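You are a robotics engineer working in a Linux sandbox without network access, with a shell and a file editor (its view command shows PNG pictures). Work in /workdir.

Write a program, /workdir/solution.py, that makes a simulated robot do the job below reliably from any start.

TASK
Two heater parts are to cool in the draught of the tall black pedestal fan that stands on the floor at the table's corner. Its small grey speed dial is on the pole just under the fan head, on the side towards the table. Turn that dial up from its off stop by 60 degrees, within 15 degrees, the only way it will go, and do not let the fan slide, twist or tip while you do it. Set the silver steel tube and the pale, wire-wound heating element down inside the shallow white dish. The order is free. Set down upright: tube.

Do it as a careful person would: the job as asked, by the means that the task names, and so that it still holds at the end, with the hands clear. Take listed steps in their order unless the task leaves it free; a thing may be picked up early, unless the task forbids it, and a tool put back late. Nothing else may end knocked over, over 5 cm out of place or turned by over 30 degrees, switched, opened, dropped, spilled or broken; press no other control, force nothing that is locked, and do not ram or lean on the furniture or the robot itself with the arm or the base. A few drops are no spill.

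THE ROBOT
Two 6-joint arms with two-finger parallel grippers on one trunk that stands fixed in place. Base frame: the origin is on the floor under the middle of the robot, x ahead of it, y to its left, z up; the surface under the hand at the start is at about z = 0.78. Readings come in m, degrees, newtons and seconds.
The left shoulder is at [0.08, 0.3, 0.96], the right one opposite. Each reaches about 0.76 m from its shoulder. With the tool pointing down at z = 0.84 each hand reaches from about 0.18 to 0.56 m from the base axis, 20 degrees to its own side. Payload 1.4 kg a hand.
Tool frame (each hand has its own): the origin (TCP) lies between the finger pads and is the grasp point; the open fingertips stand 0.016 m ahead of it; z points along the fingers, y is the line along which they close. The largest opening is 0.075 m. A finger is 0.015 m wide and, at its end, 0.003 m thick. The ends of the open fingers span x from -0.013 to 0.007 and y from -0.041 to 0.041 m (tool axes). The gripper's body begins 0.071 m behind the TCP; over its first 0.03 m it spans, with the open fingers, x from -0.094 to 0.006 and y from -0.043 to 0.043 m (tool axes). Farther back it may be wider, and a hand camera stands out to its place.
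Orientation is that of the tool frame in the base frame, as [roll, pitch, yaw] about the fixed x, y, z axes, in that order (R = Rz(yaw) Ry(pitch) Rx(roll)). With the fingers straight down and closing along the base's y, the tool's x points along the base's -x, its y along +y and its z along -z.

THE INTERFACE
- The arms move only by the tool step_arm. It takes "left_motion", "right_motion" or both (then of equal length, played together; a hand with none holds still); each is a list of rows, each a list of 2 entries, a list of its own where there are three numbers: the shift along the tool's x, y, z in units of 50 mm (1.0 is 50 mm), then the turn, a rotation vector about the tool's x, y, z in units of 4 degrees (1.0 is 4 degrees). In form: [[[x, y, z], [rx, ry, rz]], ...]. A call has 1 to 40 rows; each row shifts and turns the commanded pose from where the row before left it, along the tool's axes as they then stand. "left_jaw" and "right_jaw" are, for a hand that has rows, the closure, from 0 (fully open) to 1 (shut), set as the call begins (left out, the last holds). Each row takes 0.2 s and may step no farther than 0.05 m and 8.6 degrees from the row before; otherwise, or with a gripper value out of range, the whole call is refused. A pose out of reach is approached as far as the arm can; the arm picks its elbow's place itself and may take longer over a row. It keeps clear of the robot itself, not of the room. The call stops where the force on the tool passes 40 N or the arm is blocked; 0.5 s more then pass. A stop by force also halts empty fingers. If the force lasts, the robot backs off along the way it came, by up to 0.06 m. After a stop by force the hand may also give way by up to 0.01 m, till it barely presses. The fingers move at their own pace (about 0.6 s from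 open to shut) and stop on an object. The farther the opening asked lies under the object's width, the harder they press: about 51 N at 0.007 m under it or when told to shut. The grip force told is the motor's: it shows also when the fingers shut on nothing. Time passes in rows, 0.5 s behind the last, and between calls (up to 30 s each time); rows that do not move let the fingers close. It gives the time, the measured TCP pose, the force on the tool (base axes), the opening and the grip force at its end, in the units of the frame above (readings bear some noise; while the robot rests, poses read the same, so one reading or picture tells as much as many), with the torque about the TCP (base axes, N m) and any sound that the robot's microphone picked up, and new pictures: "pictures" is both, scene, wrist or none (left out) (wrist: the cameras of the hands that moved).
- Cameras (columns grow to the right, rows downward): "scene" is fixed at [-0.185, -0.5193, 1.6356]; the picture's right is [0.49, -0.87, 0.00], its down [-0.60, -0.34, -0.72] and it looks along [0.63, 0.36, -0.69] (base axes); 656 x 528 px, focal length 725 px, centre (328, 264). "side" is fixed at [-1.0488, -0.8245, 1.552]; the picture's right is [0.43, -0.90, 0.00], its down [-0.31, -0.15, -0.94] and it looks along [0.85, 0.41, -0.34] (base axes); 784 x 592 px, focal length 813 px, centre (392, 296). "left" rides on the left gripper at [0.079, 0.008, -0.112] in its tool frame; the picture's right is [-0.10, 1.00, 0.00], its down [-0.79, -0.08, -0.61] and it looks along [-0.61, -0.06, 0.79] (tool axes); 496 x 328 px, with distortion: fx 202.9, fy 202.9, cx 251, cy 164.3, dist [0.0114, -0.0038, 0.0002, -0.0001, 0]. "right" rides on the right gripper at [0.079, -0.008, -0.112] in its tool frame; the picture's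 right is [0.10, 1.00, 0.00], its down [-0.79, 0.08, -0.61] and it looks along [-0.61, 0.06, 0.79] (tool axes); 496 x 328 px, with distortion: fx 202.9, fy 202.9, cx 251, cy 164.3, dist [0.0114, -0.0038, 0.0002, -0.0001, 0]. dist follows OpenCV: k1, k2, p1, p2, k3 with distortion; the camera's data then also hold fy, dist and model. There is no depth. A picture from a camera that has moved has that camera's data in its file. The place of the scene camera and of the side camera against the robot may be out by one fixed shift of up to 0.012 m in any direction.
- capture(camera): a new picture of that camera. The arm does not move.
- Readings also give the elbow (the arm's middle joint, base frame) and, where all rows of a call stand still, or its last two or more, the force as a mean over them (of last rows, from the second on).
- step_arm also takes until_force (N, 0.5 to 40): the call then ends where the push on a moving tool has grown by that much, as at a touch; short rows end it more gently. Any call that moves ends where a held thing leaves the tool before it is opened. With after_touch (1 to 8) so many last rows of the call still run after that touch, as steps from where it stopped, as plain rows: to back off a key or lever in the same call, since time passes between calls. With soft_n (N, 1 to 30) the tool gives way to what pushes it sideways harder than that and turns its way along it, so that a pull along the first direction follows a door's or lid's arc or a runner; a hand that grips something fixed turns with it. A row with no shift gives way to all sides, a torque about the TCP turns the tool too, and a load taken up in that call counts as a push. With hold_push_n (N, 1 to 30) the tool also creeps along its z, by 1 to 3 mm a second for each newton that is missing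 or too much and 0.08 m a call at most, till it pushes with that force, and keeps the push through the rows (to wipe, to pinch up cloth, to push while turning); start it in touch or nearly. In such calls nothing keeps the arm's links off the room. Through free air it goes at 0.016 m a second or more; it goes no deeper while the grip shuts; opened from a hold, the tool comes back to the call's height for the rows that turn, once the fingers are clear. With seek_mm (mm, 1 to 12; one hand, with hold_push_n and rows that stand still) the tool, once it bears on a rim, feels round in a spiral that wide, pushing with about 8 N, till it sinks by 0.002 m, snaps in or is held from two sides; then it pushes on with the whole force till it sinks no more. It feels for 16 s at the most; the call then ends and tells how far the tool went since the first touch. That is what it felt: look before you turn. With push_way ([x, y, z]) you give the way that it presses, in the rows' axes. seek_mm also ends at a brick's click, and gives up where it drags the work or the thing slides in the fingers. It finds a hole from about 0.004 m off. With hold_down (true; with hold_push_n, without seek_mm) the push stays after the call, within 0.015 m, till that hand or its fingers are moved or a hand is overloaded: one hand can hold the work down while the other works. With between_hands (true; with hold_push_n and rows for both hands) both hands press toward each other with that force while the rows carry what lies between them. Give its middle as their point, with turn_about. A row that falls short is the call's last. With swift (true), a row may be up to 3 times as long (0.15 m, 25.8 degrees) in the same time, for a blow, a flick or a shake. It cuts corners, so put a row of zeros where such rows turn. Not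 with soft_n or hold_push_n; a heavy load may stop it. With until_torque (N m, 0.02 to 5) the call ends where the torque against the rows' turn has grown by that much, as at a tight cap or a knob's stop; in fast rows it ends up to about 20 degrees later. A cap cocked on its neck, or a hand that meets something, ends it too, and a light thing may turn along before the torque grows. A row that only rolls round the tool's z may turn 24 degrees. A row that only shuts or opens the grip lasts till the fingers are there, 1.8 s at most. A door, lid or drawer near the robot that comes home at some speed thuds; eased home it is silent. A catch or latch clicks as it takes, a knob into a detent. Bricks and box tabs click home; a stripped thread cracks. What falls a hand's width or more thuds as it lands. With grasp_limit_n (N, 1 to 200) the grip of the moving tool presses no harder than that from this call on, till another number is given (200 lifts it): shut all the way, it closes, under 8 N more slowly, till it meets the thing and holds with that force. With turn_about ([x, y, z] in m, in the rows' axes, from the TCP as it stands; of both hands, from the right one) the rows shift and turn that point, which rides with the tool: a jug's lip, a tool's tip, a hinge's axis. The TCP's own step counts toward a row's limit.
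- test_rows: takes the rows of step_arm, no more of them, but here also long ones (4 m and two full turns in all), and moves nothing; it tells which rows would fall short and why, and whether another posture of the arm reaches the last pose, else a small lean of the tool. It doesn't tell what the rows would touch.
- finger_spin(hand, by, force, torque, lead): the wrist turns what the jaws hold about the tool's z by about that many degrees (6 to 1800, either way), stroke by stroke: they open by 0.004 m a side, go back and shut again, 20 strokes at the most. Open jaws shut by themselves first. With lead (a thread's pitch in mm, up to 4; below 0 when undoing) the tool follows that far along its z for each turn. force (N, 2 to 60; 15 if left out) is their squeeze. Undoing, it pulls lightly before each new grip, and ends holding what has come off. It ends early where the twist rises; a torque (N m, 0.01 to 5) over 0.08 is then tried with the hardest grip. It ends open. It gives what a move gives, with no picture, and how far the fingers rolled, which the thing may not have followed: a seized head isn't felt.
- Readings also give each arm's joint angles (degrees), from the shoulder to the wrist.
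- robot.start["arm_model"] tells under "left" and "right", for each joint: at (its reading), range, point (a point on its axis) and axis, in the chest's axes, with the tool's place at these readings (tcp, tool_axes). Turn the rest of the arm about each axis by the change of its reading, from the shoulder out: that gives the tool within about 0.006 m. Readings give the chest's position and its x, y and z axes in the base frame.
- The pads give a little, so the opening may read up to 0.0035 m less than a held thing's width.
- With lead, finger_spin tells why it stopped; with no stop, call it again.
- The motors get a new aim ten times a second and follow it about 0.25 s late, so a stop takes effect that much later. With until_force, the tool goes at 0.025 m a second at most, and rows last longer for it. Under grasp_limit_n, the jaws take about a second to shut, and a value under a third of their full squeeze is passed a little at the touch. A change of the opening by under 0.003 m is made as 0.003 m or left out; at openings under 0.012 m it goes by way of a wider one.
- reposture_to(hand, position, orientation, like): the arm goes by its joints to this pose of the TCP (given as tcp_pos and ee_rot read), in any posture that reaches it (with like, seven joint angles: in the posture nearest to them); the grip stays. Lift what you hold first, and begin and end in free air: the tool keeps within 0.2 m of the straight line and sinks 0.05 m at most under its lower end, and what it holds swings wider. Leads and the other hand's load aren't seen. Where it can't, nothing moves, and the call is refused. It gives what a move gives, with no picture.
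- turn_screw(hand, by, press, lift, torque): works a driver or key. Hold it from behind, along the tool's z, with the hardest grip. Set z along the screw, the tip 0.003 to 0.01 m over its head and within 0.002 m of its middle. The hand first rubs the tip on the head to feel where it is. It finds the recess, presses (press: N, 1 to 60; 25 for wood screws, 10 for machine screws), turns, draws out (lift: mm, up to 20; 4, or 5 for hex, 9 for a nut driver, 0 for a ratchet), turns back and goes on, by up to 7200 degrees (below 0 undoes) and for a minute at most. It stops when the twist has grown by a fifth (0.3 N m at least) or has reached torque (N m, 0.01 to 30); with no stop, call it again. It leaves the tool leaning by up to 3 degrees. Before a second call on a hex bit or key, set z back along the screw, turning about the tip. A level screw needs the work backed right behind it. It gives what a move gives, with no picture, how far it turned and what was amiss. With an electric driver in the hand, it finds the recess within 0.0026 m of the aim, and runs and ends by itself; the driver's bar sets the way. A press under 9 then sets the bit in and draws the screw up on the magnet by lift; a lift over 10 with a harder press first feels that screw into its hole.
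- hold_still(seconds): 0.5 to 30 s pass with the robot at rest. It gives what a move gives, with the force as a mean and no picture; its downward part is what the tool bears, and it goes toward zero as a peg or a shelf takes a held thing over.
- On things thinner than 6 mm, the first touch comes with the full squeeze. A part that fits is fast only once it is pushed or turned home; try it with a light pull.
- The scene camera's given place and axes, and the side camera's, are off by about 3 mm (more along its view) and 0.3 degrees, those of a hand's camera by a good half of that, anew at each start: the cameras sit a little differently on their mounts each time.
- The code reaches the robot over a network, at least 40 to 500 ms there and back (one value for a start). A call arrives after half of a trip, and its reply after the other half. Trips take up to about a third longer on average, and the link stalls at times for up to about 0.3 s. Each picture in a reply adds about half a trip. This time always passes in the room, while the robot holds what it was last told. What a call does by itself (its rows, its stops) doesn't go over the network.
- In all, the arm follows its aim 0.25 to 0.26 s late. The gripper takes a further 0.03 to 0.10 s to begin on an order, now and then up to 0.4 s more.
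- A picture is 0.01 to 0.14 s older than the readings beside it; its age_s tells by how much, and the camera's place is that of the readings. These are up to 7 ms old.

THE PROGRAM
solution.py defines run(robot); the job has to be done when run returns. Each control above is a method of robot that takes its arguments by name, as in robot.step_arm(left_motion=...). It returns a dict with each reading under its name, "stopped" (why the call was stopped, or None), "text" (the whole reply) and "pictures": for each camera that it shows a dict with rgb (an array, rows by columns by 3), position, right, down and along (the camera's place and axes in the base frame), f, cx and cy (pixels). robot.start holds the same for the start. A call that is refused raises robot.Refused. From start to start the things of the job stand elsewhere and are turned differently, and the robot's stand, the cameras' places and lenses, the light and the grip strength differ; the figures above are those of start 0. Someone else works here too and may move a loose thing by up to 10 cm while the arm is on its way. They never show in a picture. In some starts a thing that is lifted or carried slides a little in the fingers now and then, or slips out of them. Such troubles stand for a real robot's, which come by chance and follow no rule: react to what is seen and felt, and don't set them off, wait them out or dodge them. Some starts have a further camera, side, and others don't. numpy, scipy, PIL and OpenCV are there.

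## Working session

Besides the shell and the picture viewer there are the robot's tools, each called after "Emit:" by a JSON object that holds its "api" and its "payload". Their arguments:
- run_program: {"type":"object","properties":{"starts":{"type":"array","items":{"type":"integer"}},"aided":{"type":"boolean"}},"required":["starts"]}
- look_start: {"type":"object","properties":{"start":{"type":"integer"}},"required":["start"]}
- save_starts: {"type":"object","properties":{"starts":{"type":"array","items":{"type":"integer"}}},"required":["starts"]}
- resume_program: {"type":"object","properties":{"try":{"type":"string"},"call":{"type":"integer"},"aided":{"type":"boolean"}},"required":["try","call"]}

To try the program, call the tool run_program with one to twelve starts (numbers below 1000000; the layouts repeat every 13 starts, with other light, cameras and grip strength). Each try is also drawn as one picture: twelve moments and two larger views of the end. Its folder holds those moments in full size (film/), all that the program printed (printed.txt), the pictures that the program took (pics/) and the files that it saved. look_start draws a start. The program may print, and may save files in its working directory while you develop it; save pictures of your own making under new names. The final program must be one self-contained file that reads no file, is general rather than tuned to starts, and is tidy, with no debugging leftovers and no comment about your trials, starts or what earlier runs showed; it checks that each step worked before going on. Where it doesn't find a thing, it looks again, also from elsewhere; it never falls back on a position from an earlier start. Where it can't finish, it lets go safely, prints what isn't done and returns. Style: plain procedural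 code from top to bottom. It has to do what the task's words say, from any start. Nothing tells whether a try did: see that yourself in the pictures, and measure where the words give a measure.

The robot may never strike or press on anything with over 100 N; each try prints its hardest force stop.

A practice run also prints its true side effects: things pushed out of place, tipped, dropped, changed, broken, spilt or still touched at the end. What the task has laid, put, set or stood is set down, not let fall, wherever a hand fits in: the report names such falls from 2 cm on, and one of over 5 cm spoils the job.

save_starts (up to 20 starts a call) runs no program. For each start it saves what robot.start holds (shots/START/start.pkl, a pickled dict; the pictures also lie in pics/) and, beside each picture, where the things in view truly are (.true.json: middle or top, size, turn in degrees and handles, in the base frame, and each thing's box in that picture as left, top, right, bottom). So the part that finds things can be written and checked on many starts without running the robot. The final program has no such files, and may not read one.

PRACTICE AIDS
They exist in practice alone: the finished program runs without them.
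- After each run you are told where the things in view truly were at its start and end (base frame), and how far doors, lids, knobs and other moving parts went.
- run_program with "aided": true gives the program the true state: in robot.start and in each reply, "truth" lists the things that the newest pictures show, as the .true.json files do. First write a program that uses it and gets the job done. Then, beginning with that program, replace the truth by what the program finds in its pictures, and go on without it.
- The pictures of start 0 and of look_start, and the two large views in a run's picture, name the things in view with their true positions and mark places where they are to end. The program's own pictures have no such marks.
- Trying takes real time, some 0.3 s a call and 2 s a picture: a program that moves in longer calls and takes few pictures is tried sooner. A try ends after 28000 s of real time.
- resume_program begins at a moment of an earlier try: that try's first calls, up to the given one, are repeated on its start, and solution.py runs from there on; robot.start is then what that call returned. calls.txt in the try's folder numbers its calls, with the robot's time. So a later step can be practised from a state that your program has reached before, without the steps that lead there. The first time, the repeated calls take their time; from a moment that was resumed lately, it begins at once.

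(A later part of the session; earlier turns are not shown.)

```bash
cd /workdir; cat src/p1*.py src/p2*.py
```

```text
import numpy as np
import cv2
from scipy.sparse import csr_matrix
from scipy.sparse.csgraph import dijkstra
from scipy.spatial import cKDTree
from scipy.spatial.transform import Rotation

# ---------------------------------------------------------------- geometry

X, Y, Z = np.eye(3)
TABLE_Z = 0.78


def turn(axis, angle):
    """Rotation matrices about a unit axis; the angle (degrees) may be an array."""
    a = np.radians(np.asarray(angle, float))[..., None, None]
    k = np.cross(np.eye(3), axis)
    return np.eye(3) + np.sin(a) * k + (1 - np.cos(a)) * (k @ k)


def frame(rot, pos):
    rot, pos = np.asarray(rot, float), np.asarray(pos, float)
    out = np.zeros(np.broadcast_shapes(rot.shape[:-2], pos.shape[:-1]) + (4, 4))
    out[..., :3, :3], out[..., :3, 3], out[..., 3, 3] = rot, pos, 1
    return out


def shift(pos):
    return frame(np.eye(3), pos)


def flat(x, y, yaw, z=TABLE_Z):
    """The frame of something that stands on a level surface."""
    return frame(turn(Z, yaw), np.stack(np.broadcast_arrays(x, y, z), -1))


def inverse(pose):
    rot = np.swapaxes(pose[..., :3, :3], -1, -2)
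    return frame(rot, -(rot @ pose[..., :3, 3:])[..., 0])


def carry(pose, points):
    return points @ np.swapaxes(pose[..., :3, :3], -1, -2) + pose[..., None, :3, 3]


def rotvec(rot):
    return Rotation.from_matrix(rot).as_rotvec()


def rotmat(vec):
    return Rotation.from_rotvec(vec).as_matrix()


def yaw_of(pose):
    return np.degrees(np.arctan2(pose[..., 1, 0], pose[..., 0, 0]))


def unit(v):
    return v / np.maximum(np.linalg.norm(v, axis=-1, keepdims=True), 1e-12)


def between(a, b, s):
    """Poses at the fractions s of the straight way from a to b."""
    s = np.asarray(s, float)[:, None]
    vec = rotvec(a[:3, :3].T @ b[:3, :3])
    return frame(a[:3, :3] @ rotmat(s * vec), a[:3, 3] + s * (b[:3, 3] - a[:3, 3]))


def apart(a, b):
    """Distance (m) and angle (degrees) between poses."""
    cos = ((a[..., :3, :3] * b[..., :3, :3]).sum((-1, -2)) - 1) / 2
    return np.linalg.norm(a[..., :3, 3] - b[..., :3, 3], axis=-1), np.degrees(np.arccos(np.clip(cos, -1, 1)))


def combos(*values):
    return [g.ravel() for g in np.meshgrid(*values, indexing="ij")]


# ---------------------------------------------------------------- the arms

HANDS = ("right", "left")
SIDE = {"right": -1, "left": 1}
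UPPER_ARM, FOREARM, FOREARM_OFFSET, WRIST_LINK = 0.264, 0.245, 0.06, 0.074
WRIST_TO_TCP = np.array([0.044, 0, 0.1663])
JOINT_LOW = np.array([-145, -88, 14, -88, -88, -118.0])
JOINT_HIGH = np.array([145, 118, 175, 88, 88, 118.0])
FULL_OPENING = 0.075


def arm_base(hand):
    return np.array([0.06, 0.3 * SIDE[hand], 0.96])


def link_frames(hand, q):
    """Frames of upper arm, forearm, wrist link and tool for joint angles q (the right arm's signs)."""
    q = np.moveaxis(np.asarray(q, float), -1, 0)
    upper = frame(turn(Z, q[0]), arm_base(hand)) @ frame(turn(Y, q[1]), 0.02 * X)
    fore = upper @ frame(turn(Y, q[2]), UPPER_ARM * Z)
    wrist = fore @ frame(turn(Y, q[3]), FOREARM * Z - FOREARM_OFFSET * X) @ shift(WRIST_LINK * Z)
    tool = wrist @ frame(turn(X, q[4]) @ turn(Z, q[5]), 0 * Z) @ shift(WRIST_TO_TCP)
    return upper, fore, wrist, tool


def joint_margin(q):
    """How many degrees the joints keep from their limits and from a tight fold (below 0: out of reach)."""
    fold = np.maximum(q[..., 1] + 15, 140 - q[..., 2])
    return np.minimum(np.minimum(q - JOINT_LOW, JOINT_HIGH - q).min(-1), fold)


def solve_joints(hand, pose):
    """The joint angles for tool poses."""
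    rot = pose[..., :3, :3]
    w = pose[..., :3, 3] - rot @ WRIST_TO_TCP - arm_base(hand)
    q1 = np.degrees(np.arctan2(w[..., 1], w[..., 0]))
    m = turn(Z, -q1) @ rot
    pitch = np.arctan2(m[..., 0, 2], m[..., 2, 2]) % (2 * np.pi)
    out = np.hypot(w[..., 0], w[..., 1]) - 0.02 - WRIST_LINK * np.sin(pitch)
    up = w[..., 2] - WRIST_LINK * np.cos(pitch)
    fore = np.hypot(FOREARM, FOREARM_OFFSET)
    bend = np.arccos(np.clip((out ** 2 + up ** 2 - UPPER_ARM ** 2 - fore ** 2) / (2 * UPPER_ARM * fore), -1, 1))
    q2 = np.arctan2(out, up) - np.arctan2(fore * np.sin(bend), UPPER_ARM + fore * np.cos(bend))
    q3 = bend + np.arctan2(FOREARM_OFFSET, FOREARM)
    return np.degrees(np.stack([np.radians(q1), q2, q3, pitch - q2 - q3, -np.arcsin(np.clip(m[..., 1, 2], -1, 1)),
                                np.arctan2(m[..., 1, 0], m[..., 1, 1])], -1))


def beads(a, b, n):
    return np.linspace(np.array(a, float), np.array(b, float), n)


def hand_balls(hand, opening):
    """Balls (x, y, z, radius) in the tool frame that cover the gripper."""
    balls = [beads([-0.044, 0, -0.1, 0.034], [-0.044, 0, -0.166, 0.036], 3),
             beads([0.0, 0.008 * SIDE[hand], -0.12, 0.009], [0.06, 0.008 * SIDE[hand], -0.124, 0.009], 4),
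             [[0.087, 0.008 * SIDE[hand], -0.122, 0.018]]]
    for s in (-1, 1):
        y = opening / 2
        balls += [beads([-0.005, s * 0.031, -0.076, 0.015], [-0.082, s * 0.031, -0.076, 0.015], 4),
                  beads([-0.003, s * (y + 0.012), -0.066, 0.013], [-0.082, s * (y + 0.012), -0.066, 0.013], 4),
                  beads([0.003, s * (y + 0.001), 0.013, 0.003], [-0.002, s * (y + 0.009), -0.046, 0.01], 7),
                  beads([-0.006, s * (y + 0.001), 0.011, 0.003], [-0.058, s * (y + 0.009), -0.048, 0.01], 7)]
    return np.vstack(balls + [[[-0.005, 0, -0.076, 0.015], [-0.082, 0, -0.076, 0.015]]])


LINK_BALLS = (beads([0, 0, 0.05, 0.045], [0, 0, UPPER_ARM, 0.052], 5),
              beads([-FOREARM_OFFSET, 0, 0.03, 0.05], [-FOREARM_OFFSET, 0, FOREARM, 0.042], 6),
              np.array([[-0.03, 0, -0.05, 0.036], [-0.04, 0, 0, 0.036], [-0.07, 0, 0, 0.038]]))


def body_balls(hand, q, opening, load=None):
    """Centres and radii of the balls that cover an arm, its gripper and its load."""
    tool_balls = hand_balls(hand, opening) if load is None else np.vstack([hand_balls(hand, opening), load])
    parts = LINK_BALLS + (tool_balls,)
    centres = [carry(f, b[:, :3]) for f, b in zip(link_frames(hand, q), parts)]
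    return np.concatenate(centres, -2), np.concatenate([b[:, 3] for b in parts])


# ---------------------------------------------------------------- obstacles: (shape, frame, half sizes, extra room)

DIAL_Z, DIAL_OUT, DIAL_RADIUS, DIAL_HALF = 0.955, 0.049, 0.0137, 0.0048
POLE_RADIUS, HEAD_Z, CAGE_OUT, CAGE_RADIUS = 0.0167, 1.171, 0.2, 0.29
TUBE_RADIUS, TUBE_HEIGHT = 0.0177, 0.0955
ELEMENT_HALF = np.array([0.05, 0.0155, 0.0155])
BENCH_WIDTH, POST = 0.367, ([0.078, -0.36, 0], [0.122, -0.315, 1.2])
DISH_HALF, DISH_HEIGHT, DISH_WALL, DISH_FLOOR = np.array([0.095, 0.075]), 0.034, 0.0095, 0.004


def block(pose, low, high, room=0.0):
    low, high = np.array(low, float), np.array(high, float)
    return "block", pose @ shift((low + high) / 2), (high - low) / 2, room


def rod(pose, radius, low, high, room=0.0):
    return "rod", pose @ shift((low + high) / 2 * Z), np.array([radius, radius, (high - low) / 2]), room


def object_obstacles(name, pose, room):
    """The fan's frame is on the floor under the pole, with x the way that it blows. The bench's is at the corner of its
    top, with x along the edge that faces the fan. A loose thing's is in the middle of its underside."""
    if name == "fan":
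        head = pose @ frame(turn(Y, 90), HEAD_Z * Z)
        return [rod(pose, POLE_RADIUS, 0, HEAD_Z, room), block(pose, [-0.02, -0.02, 0.91], [0.02, 0.02, 1.0], room + 0.01),
                rod(head, 0.0675, -0.115, 0.12, room), ("cage", *rod(head, CAGE_RADIUS, CAGE_OUT - 0.08, CAGE_OUT + 0.08, room)[1:])]
    if name == "bench":
        return [block(pose, [0, -1.2, -0.8], [2.5, 0, 0]), block(pose, *POST, room),
                block(pose, [0, -0.9, 0.48], [2.5, -0.327, 0.55], room)]
    if name == "tube":
        return [rod(pose, TUBE_RADIUS + 0.001, 0, TUBE_HEIGHT, room)]
    if name == "element":
        return [block(pose, -ELEMENT_HALF * [1, 1, 0], ELEMENT_HALF * [1, 1, 2], room)]
    (a, b), w, h = DISH_HALF, DISH_WALL, DISH_HEIGHT
    return [block(pose, [-a, -b, 0], [a, w - b, h], room), block(pose, [-a, b - w, 0], [a, b, h], room),
            block(pose, [-a, -b, 0], [w - a, b, h], room), block(pose, [a - w, -b, 0], [a, b, h], room)]


def thing_balls(name):
    """Balls that cover a part, in its own frame."""
    if name == "tube":
        return beads([0, 0, 0.017, 0.021], [0, 0, TUBE_HEIGHT - 0.015, 0.02], 5)
    return beads([-0.036, 0, ELEMENT_HALF[2], 0.02], [0.036, 0, ELEMENT_HALF[2], 0.02], 5)


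def wall_gap(poses, name):
    """How far a part keeps inside the walls, at these poses in the dish's frame."""
    shape = lathe((TUBE_RADIUS + 0.002, 0), (TUBE_RADIUS, TUBE_HEIGHT)) if name == "tube" else rectangle(*ELEMENT_HALF)
    return (DISH_HALF - DISH_WALL - np.abs(carry(poses, shape)[..., :2])).min((-1, -2))


def arm_obstacles(hand, q, room):
    upper, fore, wrist, tool = link_frames(hand, q)
    return [rod(upper, 0.052, -0.05, UPPER_ARM + 0.05, room), block(wrist, [-0.1, -0.04, -0.1], [0.01, 0.04, 0.04], room),
            rod(fore @ shift(-FOREARM_OFFSET * X), 0.05, -0.02, FOREARM + 0.04, room),
            block(tool, [-0.095, -0.06, -0.2], [0.1, 0.06, 0.016], room)]


DECK = block(np.eye(4), [-0.1, -0.43, 0.81], [0.155, 0.43, 0.87], 0.005)
MAST = rod(shift([-0.02, 0, 0]), 0.05, 0, 1.7, 0.02)


def distance(obstacle, points):
    shape, pose, half, room = obstacle
    x, y, z = np.abs(np.tensordot(pose[:3, :3], points - pose[:3, 3], (0, -1)))
    if shape == "block":
        beyond = [x - half[0], y - half[1], z - half[2]]
    else:
        radius = np.sqrt(x * x + y * y)
        depth = half[2] if shape == "rod" else np.interp(radius, [0.145, 0.235, 0.29], [0.08, 0.062, 0.02])
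        beyond = [radius - half[0], z - depth]
    return np.sqrt(sum(np.maximum(d, 0) ** 2 for d in beyond)) + np.minimum(np.max(beyond, 0), 0) - room


def gap(obstacles, centres, radii, most=0.05):
    """The least distance between sets of balls and the obstacles, counted up to a limit."""
    points, sizes = centres.reshape(-1, 3), np.broadcast_to(radii, centres.shape[:-1]).ravel()
    columns, margins = np.ascontiguousarray(points.T, np.float32), (sizes + most).astype(np.float32)
    least = np.full(len(points), most)
    for obstacle in obstacles:
        _, pose, half, room = obstacle
        bounds = zip(columns, pose[:3, 3].tolist(), (np.abs(pose[:3, :3]) @ half + room).tolist())
        near = np.flatnonzero(np.all([np.abs(c - middle) - extent < margins for c, middle, extent in bounds], 0))
        least[near] = np.minimum(least[near], distance(obstacle, points[near]) - sizes[near])
    return least.reshape(centres.shape[:-1]).min(-1)


def clearance(hand, q, opening, obstacles, load=None):
    return gap(obstacles, *body_balls(hand, q, opening, load))


def plan_joint_path(hand, start, goal, opening, obstacles, load=None, wish=0.03):
    """Tool poses along a clear way through joint space, found in a random road map; None if there is none."""
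    weight, ends = np.array([1, 1, 0.8, 0.5, 0.4, 0.25]) / 120, np.array([start, goal])
    end_gaps = clearance(hand, ends, opening, obstacles, load)
    least = min(end_gaps.min() - 0.002, 0.005)

    def best_route(nodes, i, j, checks):
        way = np.linspace(nodes[i], nodes[j], checks + 2)[1:-1]
        free = clearance(hand, way, opening, obstacles, load)
        crowding = (np.maximum(1 - free / wish, 0) ** 2).mean(0)
        cost = 0.005 + np.linalg.norm((nodes[i] - nodes[j]) * weight, axis=-1) * (1 + 10 * crowding)
        clear = (free.min(0) > least) & (joint_margin(way).min(0) > -3)
        graph = csr_matrix((cost[clear], (i[clear], j[clear])), (len(nodes), len(nodes)))
        before, route = dijkstra(graph, False, len(nodes) - 1, True)[1], [0]
        while before[route[-1]] >= 0:
            route.append(before[route[-1]])
        return nodes[route] if len(route) > 1 else None

    direct, rng = np.linspace(start, goal, 40), np.random.default_rng(0)
    enough = np.clip(np.linspace(*end_gaps, 40) - 0.003, least, wish)
    if np.all(clearance(hand, direct, opening, obstacles, load) > enough) and joint_margin(direct).min() > -3:
        return link_frames(hand, direct)[3]
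    for count in (250, 500, 800):
        nodes = start + rng.uniform(-0.3, 1.3, (6 * count, 1)).clip(0, 1) * (goal - start)
        nodes += rng.normal(size=nodes.shape) * rng.uniform(3, 35, (len(nodes), 1)) * [0.5, 1, 1, 1, 1, 1]
        nodes = nodes[joint_margin(nodes) > 8]
        nodes = nodes[clearance(hand, nodes, opening, obstacles, load) > least + 0.01]
        nodes = np.vstack([start, nodes[:count], goal])
        j = cKDTree(nodes * weight).query(nodes * weight, min(12, len(nodes)))[1]
        pairs = np.unique(np.sort(np.c_[np.repeat(j[:, 0], j.shape[1] - 1), j[:, 1:].ravel()], 1), axis=0)
        route = best_route(nodes, *pairs.T, 4)
        if route is not None:
            route = best_route(route, *np.triu_indices(len(route), 1), 40)
        if route is not None:
            return link_frames(hand, np.vstack([np.linspace(a, b, 30) for a, b in zip(route, route[1:])]))[3]
    return None

# ---------------------------------------------------------------- what is believed
# One Gaussian holds the place (x, y, yaw, z, pitch, roll) of each object, the pose error of each fixed camera, and for
# each arm its joint offsets, its joint slack, a shift of the whole arm, and the error of its camera's mount.

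PARTS = ("element", "tube")
THINGS = ("dish",) + PARTS
OBJECTS = ("bench", "fan") + THINGS
SIZES = {"right": 21, "left": 21, "scene": 6, "side": 6, **dict.fromkeys(OBJECTS, 6)}
SLOT = {name: np.arange(end - size, end) for (name, size), end in zip(SIZES.items(), np.cumsum(list(SIZES.values())))}
SLACK = np.array([0.2, 0.3, 0.35, 0.55, 0.45, 0.35])


def read_pose(reply, hand):
    rot = Rotation.from_euler("xyz", reply[hand + "_ee_rot"], degrees=True).as_matrix()
    return frame(rot, reply[hand + "_tcp_pos"])


def first_belief(reply):
    """The arms read best where they start: there the shift of the whole arm cancels the joint offsets."""
    spread = np.eye(sum(SIZES.values()))
    for name in ("scene", "side"):
        spread[SLOT[name], SLOT[name]] = [0.005] * 3 + [0.007] * 3
    for hand in HANDS:
        slot = SLOT[hand]
        spread[slot, slot] = np.r_[0.8, 0.5, 0.6, 1.8, 2.8, 2.8, SLACK, [0.002] * 3, [0.003] * 3, [0.0015] * 3]
        q = solve_joints(hand, read_pose(reply, hand))
        tips = link_frames(hand, q + np.vstack([np.zeros(6), np.eye(6)]))[3][:, :3, 3]
        spread[slot[12:15]] -= (tips[1:] - tips[0]).T @ spread[slot[:6]]
    return np.zeros(len(spread)), spread @ spread.T


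def true_pose(state, hand, reading):
    """Where the tool really is when it reads as this pose."""
    error = state[..., SLOT[hand]]
    q = solve_joints(hand, reading) + error[..., :6] + error[..., 6:12]
    return shift(error[..., 12:15]) @ link_frames(hand, q)[3]


def reading_joints(state, hand, pose):
    """What the joints read when the tool really is at this pose."""
< truncated lines 326-414 >
...hape[:2], 4), np.float32), 2)}
    if name in HANDS:
        tool = view["reading"] = read_pose(reply, name)
        half = reply[name + "_width"] / 2
        finger = np.vstack([corners([-0.006, half, 0.015], [0.007, half + 0.003, 0.015]),
                            corners([-0.08, half, -0.075], [0.009, half + 0.022, -0.061])])
        for body in (finger, finger * [1, -1, 1], corners([-0.094, -0.046, -0.09], [0.009, 0.046, -0.061])):
            cover(view, tool, body)
        return view
    cover(view, DECK[1], corners(-DECK[2], DECK[2]), 1)
    for hand in HANDS:
        centres, radii = body_balls(hand, solve_joints(hand, read_pose(reply, hand)), reply[hand + "_width"])
        sizes = picture["f"] * (radii + 0.004) / np.maximum(carry(inverse(view["camera"]), centres)[:, 2], 0.1)
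        for pixel, size in zip(np.clip(project(view, view["camera"], centres), -4000, 4000), sizes):
            cv2.circle(view["free"], pixel.astype(int).tolist(), int(size), 0, -1)
    return view


# ---------------------------------------------------------------- edge models
# A model gives, for an eye in the object's frame, one row for each point on an edge: its place, the edge's
# direction, and what lies to the left of it as the eye sees it (1: the brighter side, -1: the darker, 0: either).


def circle(radius, z, count=24):
    a = np.linspace(0, 2 * np.pi, count, endpoint=False)
    return np.stack([radius * np.cos(a), radius * np.sin(a), np.full(count, z)], -1)


def rectangle(a, b, z):
    return np.array([[-a, -b, z], [a, -b, z], [a, b, z], [-a, b, z]])


def lathe(*rings):
    return np.vstack([circle(radius, z) for radius, z in rings])


def facing(points, height):
    """Points turned from about z to about x, at this height."""
    return points[:, [2, 0, 1]] + height * Z


def trace(path, sign, step, closed=True):
    path = np.vstack([path, path[:1]] if closed else [path])
    way = np.r_[0, np.cumsum(np.linalg.norm(np.diff(path, axis=0), axis=1))]
    count = max(int(round(way[-1] / step)), 1)
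    marks = (np.arange(count) + 0.5) / count * way[-1]
    points = np.stack([np.interp(marks, way, c) for c in path.T], -1)
    return np.c_[points, unit(np.diff(path, axis=0))[np.searchsorted(way, marks) - 1], np.full(count, sign)]


def outline(points, eye, sign, step, along=None):
    """The silhouette of a convex body, with the body to its left; if an axis is given, only the parts along it."""
    ahead = unit(points.mean(0) - eye)
    right = unit(np.cross(ahead, [0.3, 0.2, 1]))
    rays = (points - eye) / np.maximum((points - eye) @ ahead, 0.005)[:, None]
    plane = np.stack([rays @ right, rays @ np.cross(right, ahead)], -1).astype(np.float32)
    edges = trace(points[cv2.convexHull(plane, returnPoints=False)[:, 0]], sign, step)
    return edges if along is None else edges[np.abs(edges[:, 3:6] @ along) > 0.9]


def fan_edges(eye):
    box = np.vstack([corners(-half, half) for half in [0.03, 0.03, 0.055] - 0.008 * (1 - np.eye(3))]) + DIAL_Z * Z
    motor = facing(lathe((0.055, -0.115), (0.0675, -0.071), (0.0675, 0.1), (0.052, 0.115)), HEAD_Z)
    edges = [outline(lathe((POLE_RADIUS, 0.1), (POLE_RADIUS, 0.88)), eye, -1, 0.025, Z),
             outline(lathe((POLE_RADIUS, 1.02), (POLE_RADIUS, 1.07)), eye, -1, 0.012, Z),
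             trace(circle(0.2, 0.017), 0, 0.045), outline(box, eye, -1, 0.007), outline(motor, eye, -1, 0.02)]
    sight = eye - [DIAL_OUT, 0, DIAL_Z]
    if np.linalg.norm(sight) < 0.35:
        rims = [(DIAL_RADIUS - inset, DIAL_OUT + s * (DIAL_HALF - 0.002 + inset)) for s in (-1, 1) for inset in (0, 0.002)]
        edges.append(outline(facing(lathe(*rims), DIAL_Z), eye, 0, 0.002))
        if unit(sight)[0] > 0.1:
            for centre in circle(0.0256, 0, 6)[:4]:
                edges.append(trace(facing(rectangle(0.0099, 0.0054, 0.0316) + centre, DIAL_Z), 1, 0.004))
    else:
        for side in (1, -1):
            hoop = trace(facing(circle(CAGE_RADIUS - 0.002, CAGE_OUT - 0.002, 90), HEAD_Z), side, 0.05)
            hoop[:, :3] += side * 0.004 * unit(np.cross(eye - hoop[:, :3], hoop[:, 3:6]))
            edges.append(hoop)
    return np.vstack(edges)


def bench_edges(eye):
    rim = np.array([[0, -BENCH_WIDTH, 0], [0, 0, 0], [0.9, 0, 0]])
    edges = [trace(rim, -1, 0.015, False), outline(corners(*POST).clip(max=0.3), eye, 0, 0.04, Z)]
    for side, outward, depth in ((rim[:2], -X, 0.028), (rim[1:], Y, 0.068)):
        if eye @ outward > 0.3 * eye[2]:
            edges.append(trace(side - depth * Z, -1, 0.03, False))
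    return np.vstack(edges)


def dish_edges(eye):
    foot = trace(rectangle(*(DISH_HALF - 0.006), 0), 1, 0.016)
    foot = foot[(np.cross(foot[:, 3:6], Z) * unit(eye - foot[:, :3])).sum(1) > 0.35]
    return np.vstack([trace(rectangle(*DISH_HALF, DISH_HEIGHT), 1, 0.01),
                      trace(rectangle(*(DISH_HALF - DISH_WALL), DISH_HEIGHT), -1, 0.01), foot])


def tube_edges(eye):
    sign = 0 if np.linalg.norm(eye) < 0.25 else -1
    body = outline(lathe((TUBE_RADIUS, 0.004), (TUBE_RADIUS, TUBE_HEIGHT)), eye, sign, 0.005)
    if eye[2] < TUBE_HEIGHT + 0.02:
        edges = [body]
    else:
        edges = [body[body[:, 2] < TUBE_HEIGHT - 0.003], trace(circle(TUBE_RADIUS - 0.0009, TUBE_HEIGHT), -1, 0.004)]
    return np.vstack(edges + [outline(lathe((0.0195, 0.0005), (0.0195, 0.003)), eye, 0, 0.005)] * (sign == 0))


def element_edges(eye):
    middle = ELEMENT_HALF[2] * Z
    edges = [outline(corners([-0.042, -0.0142, -0.0142], [0.042, 0.0142, 0.0142]) + middle, eye, 0, 0.006, X)]
    for side in turn(X, [0, 90, 180, 270]):
        if unit((eye - middle) * [0.35, 1, 1]) @ side[:, 2] > 0.55:
            coil = trace(rectangle(0.038, 0.009, 0.0095) @ side.T + middle, -1, 0.006)
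            plates = trace(rectangle(0.0417, 0.012, 0.0155) @ side.T + middle, -1, 0.003)
            edges += [coil[np.abs(coil[:, 3]) > 0.9], plates[np.abs(plates[:, 3]) < 0.1]]
    if np.linalg.norm(eye) < 0.25:
        whole = outline(corners([-0.0497, -0.0149, -0.0149], [0.0497, 0.0149, 0.0149]) + middle, eye, 0, 0.004)
        edges.append(whole[np.abs(whole[:, 0]) > 0.043])
    return np.vstack(edges)


MODELS = {"fan": fan_edges, "bench": bench_edges, "dish": dish_edges, "tube": tube_edges, "element": element_edges}


# ---------------------------------------------------------------- fitting the models to pictures


def edge_pixels(view, eye, edges):
    """Where the edge points lie in the picture and the direction to their left; eye: the camera in their frame."""
    pixels = project(view, eye, edges[:, :3])
    along = unit(project(view, eye, edges[:, :3] + 0.001 * edges[:, 3:6]) - pixels)
    return pixels, np.stack([along[..., 1], -along[..., 0]], -1)


def find_edges(view, eye, edges, reach):
    """For each edge point: its pixel and normal, how far along the normal an edge lies, and how clear that is."""
    pixels, normals = edge_pixels(view, eye, edges)
    marks = np.arange(-reach - 1.5, reach + 1.6, 0.5)
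    line = pixels[:, None] + marks[:, None] * normals[:, None]
    beside = normals[:, None, ::-1] * [1, -1]
    colours = sum(sample(view["image"], line + k * beside) for k in (-1, 0, 1)) / 3
    step, sign = colours[:, 4:] - colours[:, :-4], edges[:, 6:]
    strength = np.where(sign == 0, np.hypot(step.mean(-1), 2 * step.std(-1)), step.mean(-1) * sign)
    strength *= sample(view["free"], line[:, 2:-2]) > 0.99
    marks, left, middle, right = marks[3:-3], strength[:, :-2], strength[:, 1:-1], strength[:, 2:]
    peaks = np.where((middle > left) & (middle >= right), np.tanh(middle / 0.11), 0)
    rows, best = np.arange(len(edges)), np.argmax(peaks * np.exp(-(marks / reach) ** 2), 1)
    a, b, c = left[rows, best], middle[rows, best], right[rows, best]
    offsets = marks[best] + 0.25 * (a - c) / np.minimum(a - 2 * b + c, -1e-9)
    return pixels, normals, np.clip(offsets, -reach, reach), np.maximum(peaks[rows, best], 0)


def obstacles_of(state, names, room):
    return [obstacle for name in names for obstacle in object_obstacles(name, place_of(state, name), room)]


def visible_edges(state, view, name, known):
    """The edges of an object that are in the picture and hidden neither by the robot nor by a known object."""
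    camera, pose = camera_of(state, view), place_of(state, name)
    edges = MODELS[name]((inverse(pose) @ camera)[:3, 3])
    pixels = project(view, camera, carry(pose, edges[:, :3]))
    spaced = np.unique(np.c_[pixels // 2, edges[:, 6]], axis=0, return_index=True)[1]
    edges = edges[spaced][sample(view["free"], pixels[spaced]) > 0.99]
    points = carry(pose, edges[:, :3])[:, None]
    rays = camera[:3, 3] - points
    steps = np.r_[np.arange(0.008, 0.1, 0.008), np.arange(0.1, 1.3, 0.025)][:, None]
    rays = points + unit(rays) * np.minimum(steps, np.linalg.norm(rays, axis=-1, keepdims=True))
    shades = [DECK] + obstacles_of(state, known, -0.002)
    if name == "fan":
        shades = [o for o in shades if o[0] != "cage"]
        shades.append(rod(pose @ frame(turn(Y, 90), DIAL_Z * Z), DIAL_RADIUS - 0.002, DIAL_OUT - 0.003, DIAL_OUT + 0.003))
    return edges[np.all([distance(o, rays).min(1) > -0.001 for o in shades], 0)]


def evidence_maps(view):
    """Half-size maps of how much an edge of each direction and kind stands out, for 5 tolerances."""
    image, maps = cv2.pyrDown(view["image"]), []
    gx, gy = cv2.Sobel(image, cv2.CV_32F, 1, 0) / 4, cv2.Sobel(image, cv2.CV_32F, 0, 1) / 4
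    for a in np.arange(16) * np.pi / 8:
        across, along = gx * np.cos(a) + gy * np.sin(a), gy * np.cos(a) - gx * np.sin(a)
        skew = 2 * np.sqrt((along ** 2).mean(-1))
        maps.append([across.mean(-1) - skew, np.sqrt((across ** 2).mean(-1)) - skew])
    maps = np.tanh(np.maximum(np.array(maps, np.float32), 0) / 0.1).reshape((32,) + image.shape[:2])
    free = cv2.erode(view["free"], np.ones((3, 3)))[::2, ::2]
    levels = []
    for size in (1, 3, 5, 9, 15):
        kernel = cv2.getStructuringElement(cv2.MORPH_ELLIPSE, (size, size))
        spread = np.array([cv2.blur(cv2.dilate(m * free, kernel), (size, size)) for m in maps])
        spread = spread.reshape((16, 2) + free.shape)
        levels.append((100 * free * (spread - 0.7 * spread.mean(0) - 0.2)).astype(np.int8))
    return np.array(levels)


def match(view, name, eyes, metres, pixels, most=50):
    """Scores for many poses of the camera in an object's frame, with a tolerance in metres plus pixels."""
    if "evidence" not in view:
        view["evidence"] = evidence_maps(view)
    height, width = view["evidence"].shape[-2:]
    scores, groups = np.zeros(len(eyes)), np.round(unit(eyes[:, :3, 3]) * 5) @ [1, 11, 121]
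    for group in np.unique(groups):
        members = np.flatnonzero(groups == group)
        edges = MODELS[name](eyes[members, :3, 3].mean(0))
        edges = edges[::len(edges) // most + 1]
        spots, normals = edge_pixels(view, eyes[members], edges)
        ranges = np.linalg.norm(edges[:, :3] - eyes[members, None, :3, 3], axis=-1)
        level = np.searchsorted([1.5, 3, 6, 11], pixels + metres * view["focal"][0] / ranges)
        way = np.round(np.arctan2(normals[..., 1], normals[..., 0]) * 8 / np.pi).astype(int) + 8 * (edges[:, 6] < 0)
        u, v = np.moveaxis(np.clip(spots / 2 + 0.5, 0, [width - 1, height - 1]).astype(int), -1, 0)
        scores[members] = view["evidence"][level, way % 16, (edges[:, 6] == 0) * 1, v, u].mean(1) / 100
    return scores


def eyes_of(states, view, name):
    return inverse(place_of(states, name)) @ camera_of(states, view)


def refine(belief, state, views, names, known, reaches=(6, 4, 3, 2, 2)):
    """Fit the edges from this state on. Returns the new belief, a score, and each object's (found, visible) edges."""
    mean, cov = belief
    prior, nudges = np.linalg.inv(cov), 0.01 * np.sqrt(np.diag(cov))
    for index, reach in enumerate(reaches):
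        if index in (0, 2):
            parts = [(view, name, visible_edges(state, view, name, known)) for view in views for name in names]
        hessian, pull, tally = prior.copy(), prior @ (mean - state), {name: np.zeros(2) for name in names}
        for view, name, edges in parts:
            if len(edges) < 4:
                continue
            slot = np.r_[SLOT[view["name"]], SLOT[name]]
            pixels, normals, offsets, clear = find_edges(view, eyes_of(state, view, name), edges, reach)
            moved = project(view, eyes_of(state + np.diag(nudges)[slot], view, name), edges[:, :3])
            slopes = ((moved - pixels) * normals).sum(-1) / nudges[slot, None]
            weights = clear / (1 + (3 * offsets / reach) ** 2) * min(0.6, 40 / len(edges))
            hessian[np.ix_(slot, slot)] += slopes * weights @ slopes.T
            pull[slot] += slopes @ (weights * offsets)
            tally[name] += (clear * np.exp(-(offsets / 1.5) ** 2)).sum(), len(edges)
        state = state + np.linalg.solve(hessian, pull)
    score = sum(found - 0.3 * visible for found, visible in tally.values()) - (state - mean) @ prior @ (state - mean)
    return (state, np.linalg.inv(hessian)), score, tally


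def align(belief, views, names, known, hints=()):
    """Search the likely states for the one that fits the pictures best, and refine it."""
    rng, (mean, cov) = np.random.default_rng(0), belief
    root, draws = np.linalg.cholesky(cov), np.zeros((1, len(mean)))
    for width, tolerance in ((1.1, 7), (0.4, 4), (0.2, 2)):
        draws = np.vstack([draws, np.repeat(draws, 600 // len(draws), 0) + width * rng.normal(size=(600, len(mean)))])
        states = mean + draws @ root.T
        scores = sum(match(view, name, eyes_of(states, view, name), 0, tolerance, 90) for view in views for name in names)
        draws = draws[np.argsort(-scores)[:20]]
    starts = [mean, *hints, *(mean + draws[:2] @ root.T)]
    return max((refine(belief, start, views, names, known) for start in starts), key=lambda fit: fit[1])


def search(belief, views, name, places, step, swing, count=4):
    """The best few distinct places for an object, from a grid with these steps (m, degrees)."""
    (state, cov), rng = belief, np.random.default_rng(0)
    states = state + rng.normal(size=(30, len(state))) @ np.linalg.cholesky(cov).T
    doubts = [0.8 * view["focal"][0] * np.linalg.norm(camera_of(states, view)[:, :3, 2].std(0)) for view in views]

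    def score(places, metres):
        poses = inverse(pose_of(places))
        return sum(match(view, name, poses @ camera_of(state, view), metres, doubt) for view, doubt in zip(views, doubts))

    scores, found = score(places, 0.6 * step), []
    for _ in range(3 * count):
        best = places[np.argmax(scores)]
        scores[np.linalg.norm(places[:, :2] - best[:2], axis=1) < 1.6 * step] -= 0.3 * scores.max()
        near = best + rng.uniform(-1, 1, (150, 6)) * [step, step, swing, 0, 0, 0]
        near_scores = score(near, 0.15 * step)
        found.append((near_scores.max(), near[np.argmax(near_scores)]))
    return [place for _, place in sorted(found, key=lambda f: -f[0])[:count]]
```

```bash
cd /workdir; sed -n 36,135p src/p2.py
```

```text
    return shift(error[..., 12:15]) @ link_frames(hand, q)[3]


def reading_joints(state, hand, pose):
    """What the joints read when the tool really is at this pose."""
    error = state[SLOT[hand]]
    return solve_joints(hand, shift(-error[12:15]) @ pose) - error[:6] - error[6:12]


def pose_of(values):
    x, y, yaw, z, pitch, roll = np.moveaxis(values, -1, 0)
    return flat(x, y, yaw, z) @ frame(turn(Y, pitch) @ turn(X, roll), 0 * Z)


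def values_of(pose):
    (x, y, z), (a, b, c) = np.moveaxis(pose[..., :3, 3], -1, 0), np.moveaxis(pose[..., 2, :3], -1, 0)
    return np.stack([x, y, yaw_of(pose), z, *np.degrees([np.arctan2(-a, np.hypot(b, c)), np.arctan2(b, c)])], -1)


def place_of(state, name):
    return pose_of(state[..., SLOT[name]])


def camera_of(state, view):
    error = state[..., SLOT[view["name"]][-6:]]
    camera = view["camera"] @ frame(rotmat(error[..., :3]), error[..., 3:])
    if view["name"] not in HANDS:
        return camera
    return true_pose(state, view["name"], view["reading"]) @ inverse(view["reading"]) @ camera


def assume(belief, slot, mean, spread, modes=None):
    """A belief in which these entries are started afresh; each row of modes is a way they may vary together."""
    state, cov = belief[0].copy(), belief[1].copy()
    state[slot], cov[slot], cov[:, slot] = mean, 0, 0
    cov[np.ix_(slot, slot)] = np.diag(np.square(spread)) + (0 if modes is None else modes.T @ modes)
    return state, cov


def loosen(belief, slot, keep, spread):
    """A belief in which these entries have wandered: they keep a share of their value and gain some doubt."""
    state, cov = belief[0].copy(), belief[1].copy()
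    state[slot] *= keep
    cov[slot] *= keep
    cov[:, slot] *= keep
    cov[slot, slot] += np.square(spread)
    return state, cov


# ---------------------------------------------------------------- pictures


def project(view, camera, points):
    """Pixels of points; those behind or far beside the lens land outside the picture."""
    p = carry(inverse(camera), points)
    xy = p[..., :2] / np.maximum(p[..., 2:], 0.005)
    r = np.minimum(xy[..., :1] ** 2 + xy[..., 1:] ** 2, 3)
    return xy * (1 + view["dist"][0] * r + view["dist"][1] * r * r) * view["focal"] + view["centre"]


def sample(image, pixels):
    """Interpolated picture values at pixels of any array shape; zero outside."""
    points = np.clip(pixels, -9, 9999).reshape(-1, 2).astype(np.float32)
    grid = np.pad(points, ((0, 512 - len(points) % 512), (0, 0))).reshape(-1, 512, 2)
    values = cv2.remap(image, grid, None, cv2.INTER_LINEAR).reshape(grid.shape[0] * 512, -1)
    return values[:len(points)].reshape(pixels.shape[:-1] + image.shape[2:])


def corners(low, high):
    return np.stack(combos(*zip(low, high)), -1).astype(float)


def cover(view, pose, points, grow=3):
    """Mark as hidden the part of the picture that the convex body with these corners takes up."""
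    pixels = np.clip(project(view, view["camera"], carry(pose, points)), -4000, 4000)
    hull = cv2.convexHull(pixels.round().astype(np.int32))
    cv2.fillConvexPoly(view["free"], hull, 0)
    cv2.polylines(view["free"], [hull], True, 0, 2 * grow + 1)


def camera_frame(picture):
    axes = np.array([picture[k] for k in ("right", "down", "along")]).T
    return frame(Rotation.from_matrix(axes).as_matrix(), picture["position"])


def make_view(reply, name):
    """A picture (as logarithms, so that light does not matter) with its camera, and with the robot masked out."""
    picture = reply["pictures"][name]
    rgb = picture["rgb"].astype(np.float32)
    view = {"name": name, "camera": camera_frame(picture), "dist": picture.get("dist", (0, 0)),
            "centre": np.array([picture["cx"], picture["cy"]]),
            "focal": np.array([picture["f"], picture.get("fy", picture["f"])]),
            "image": np.log(cv2.GaussianBlur(rgb, (0, 0), 0.6) + 10),
            "free": np.pad(np.ones(np.subtract(rgb.shape[:2], 4), np.float32), 2)}
    if name in HANDS:
        tool = view["reading"] = read_pose(reply, name)
        half = reply[name + "_width"] / 2
        finger = np.vstack([corners([-0.006, half, 0.015], [0.007, half + 0.003, 0.015]),
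                            corners([-0.08, half, -0.075], [0.009, half + 0.022, -0.061])])
        for body in (finger, finger * [1, -1, 1], corners([-0.094, -0.046, -0.09], [0.009, 0.046, -0.061])):
```

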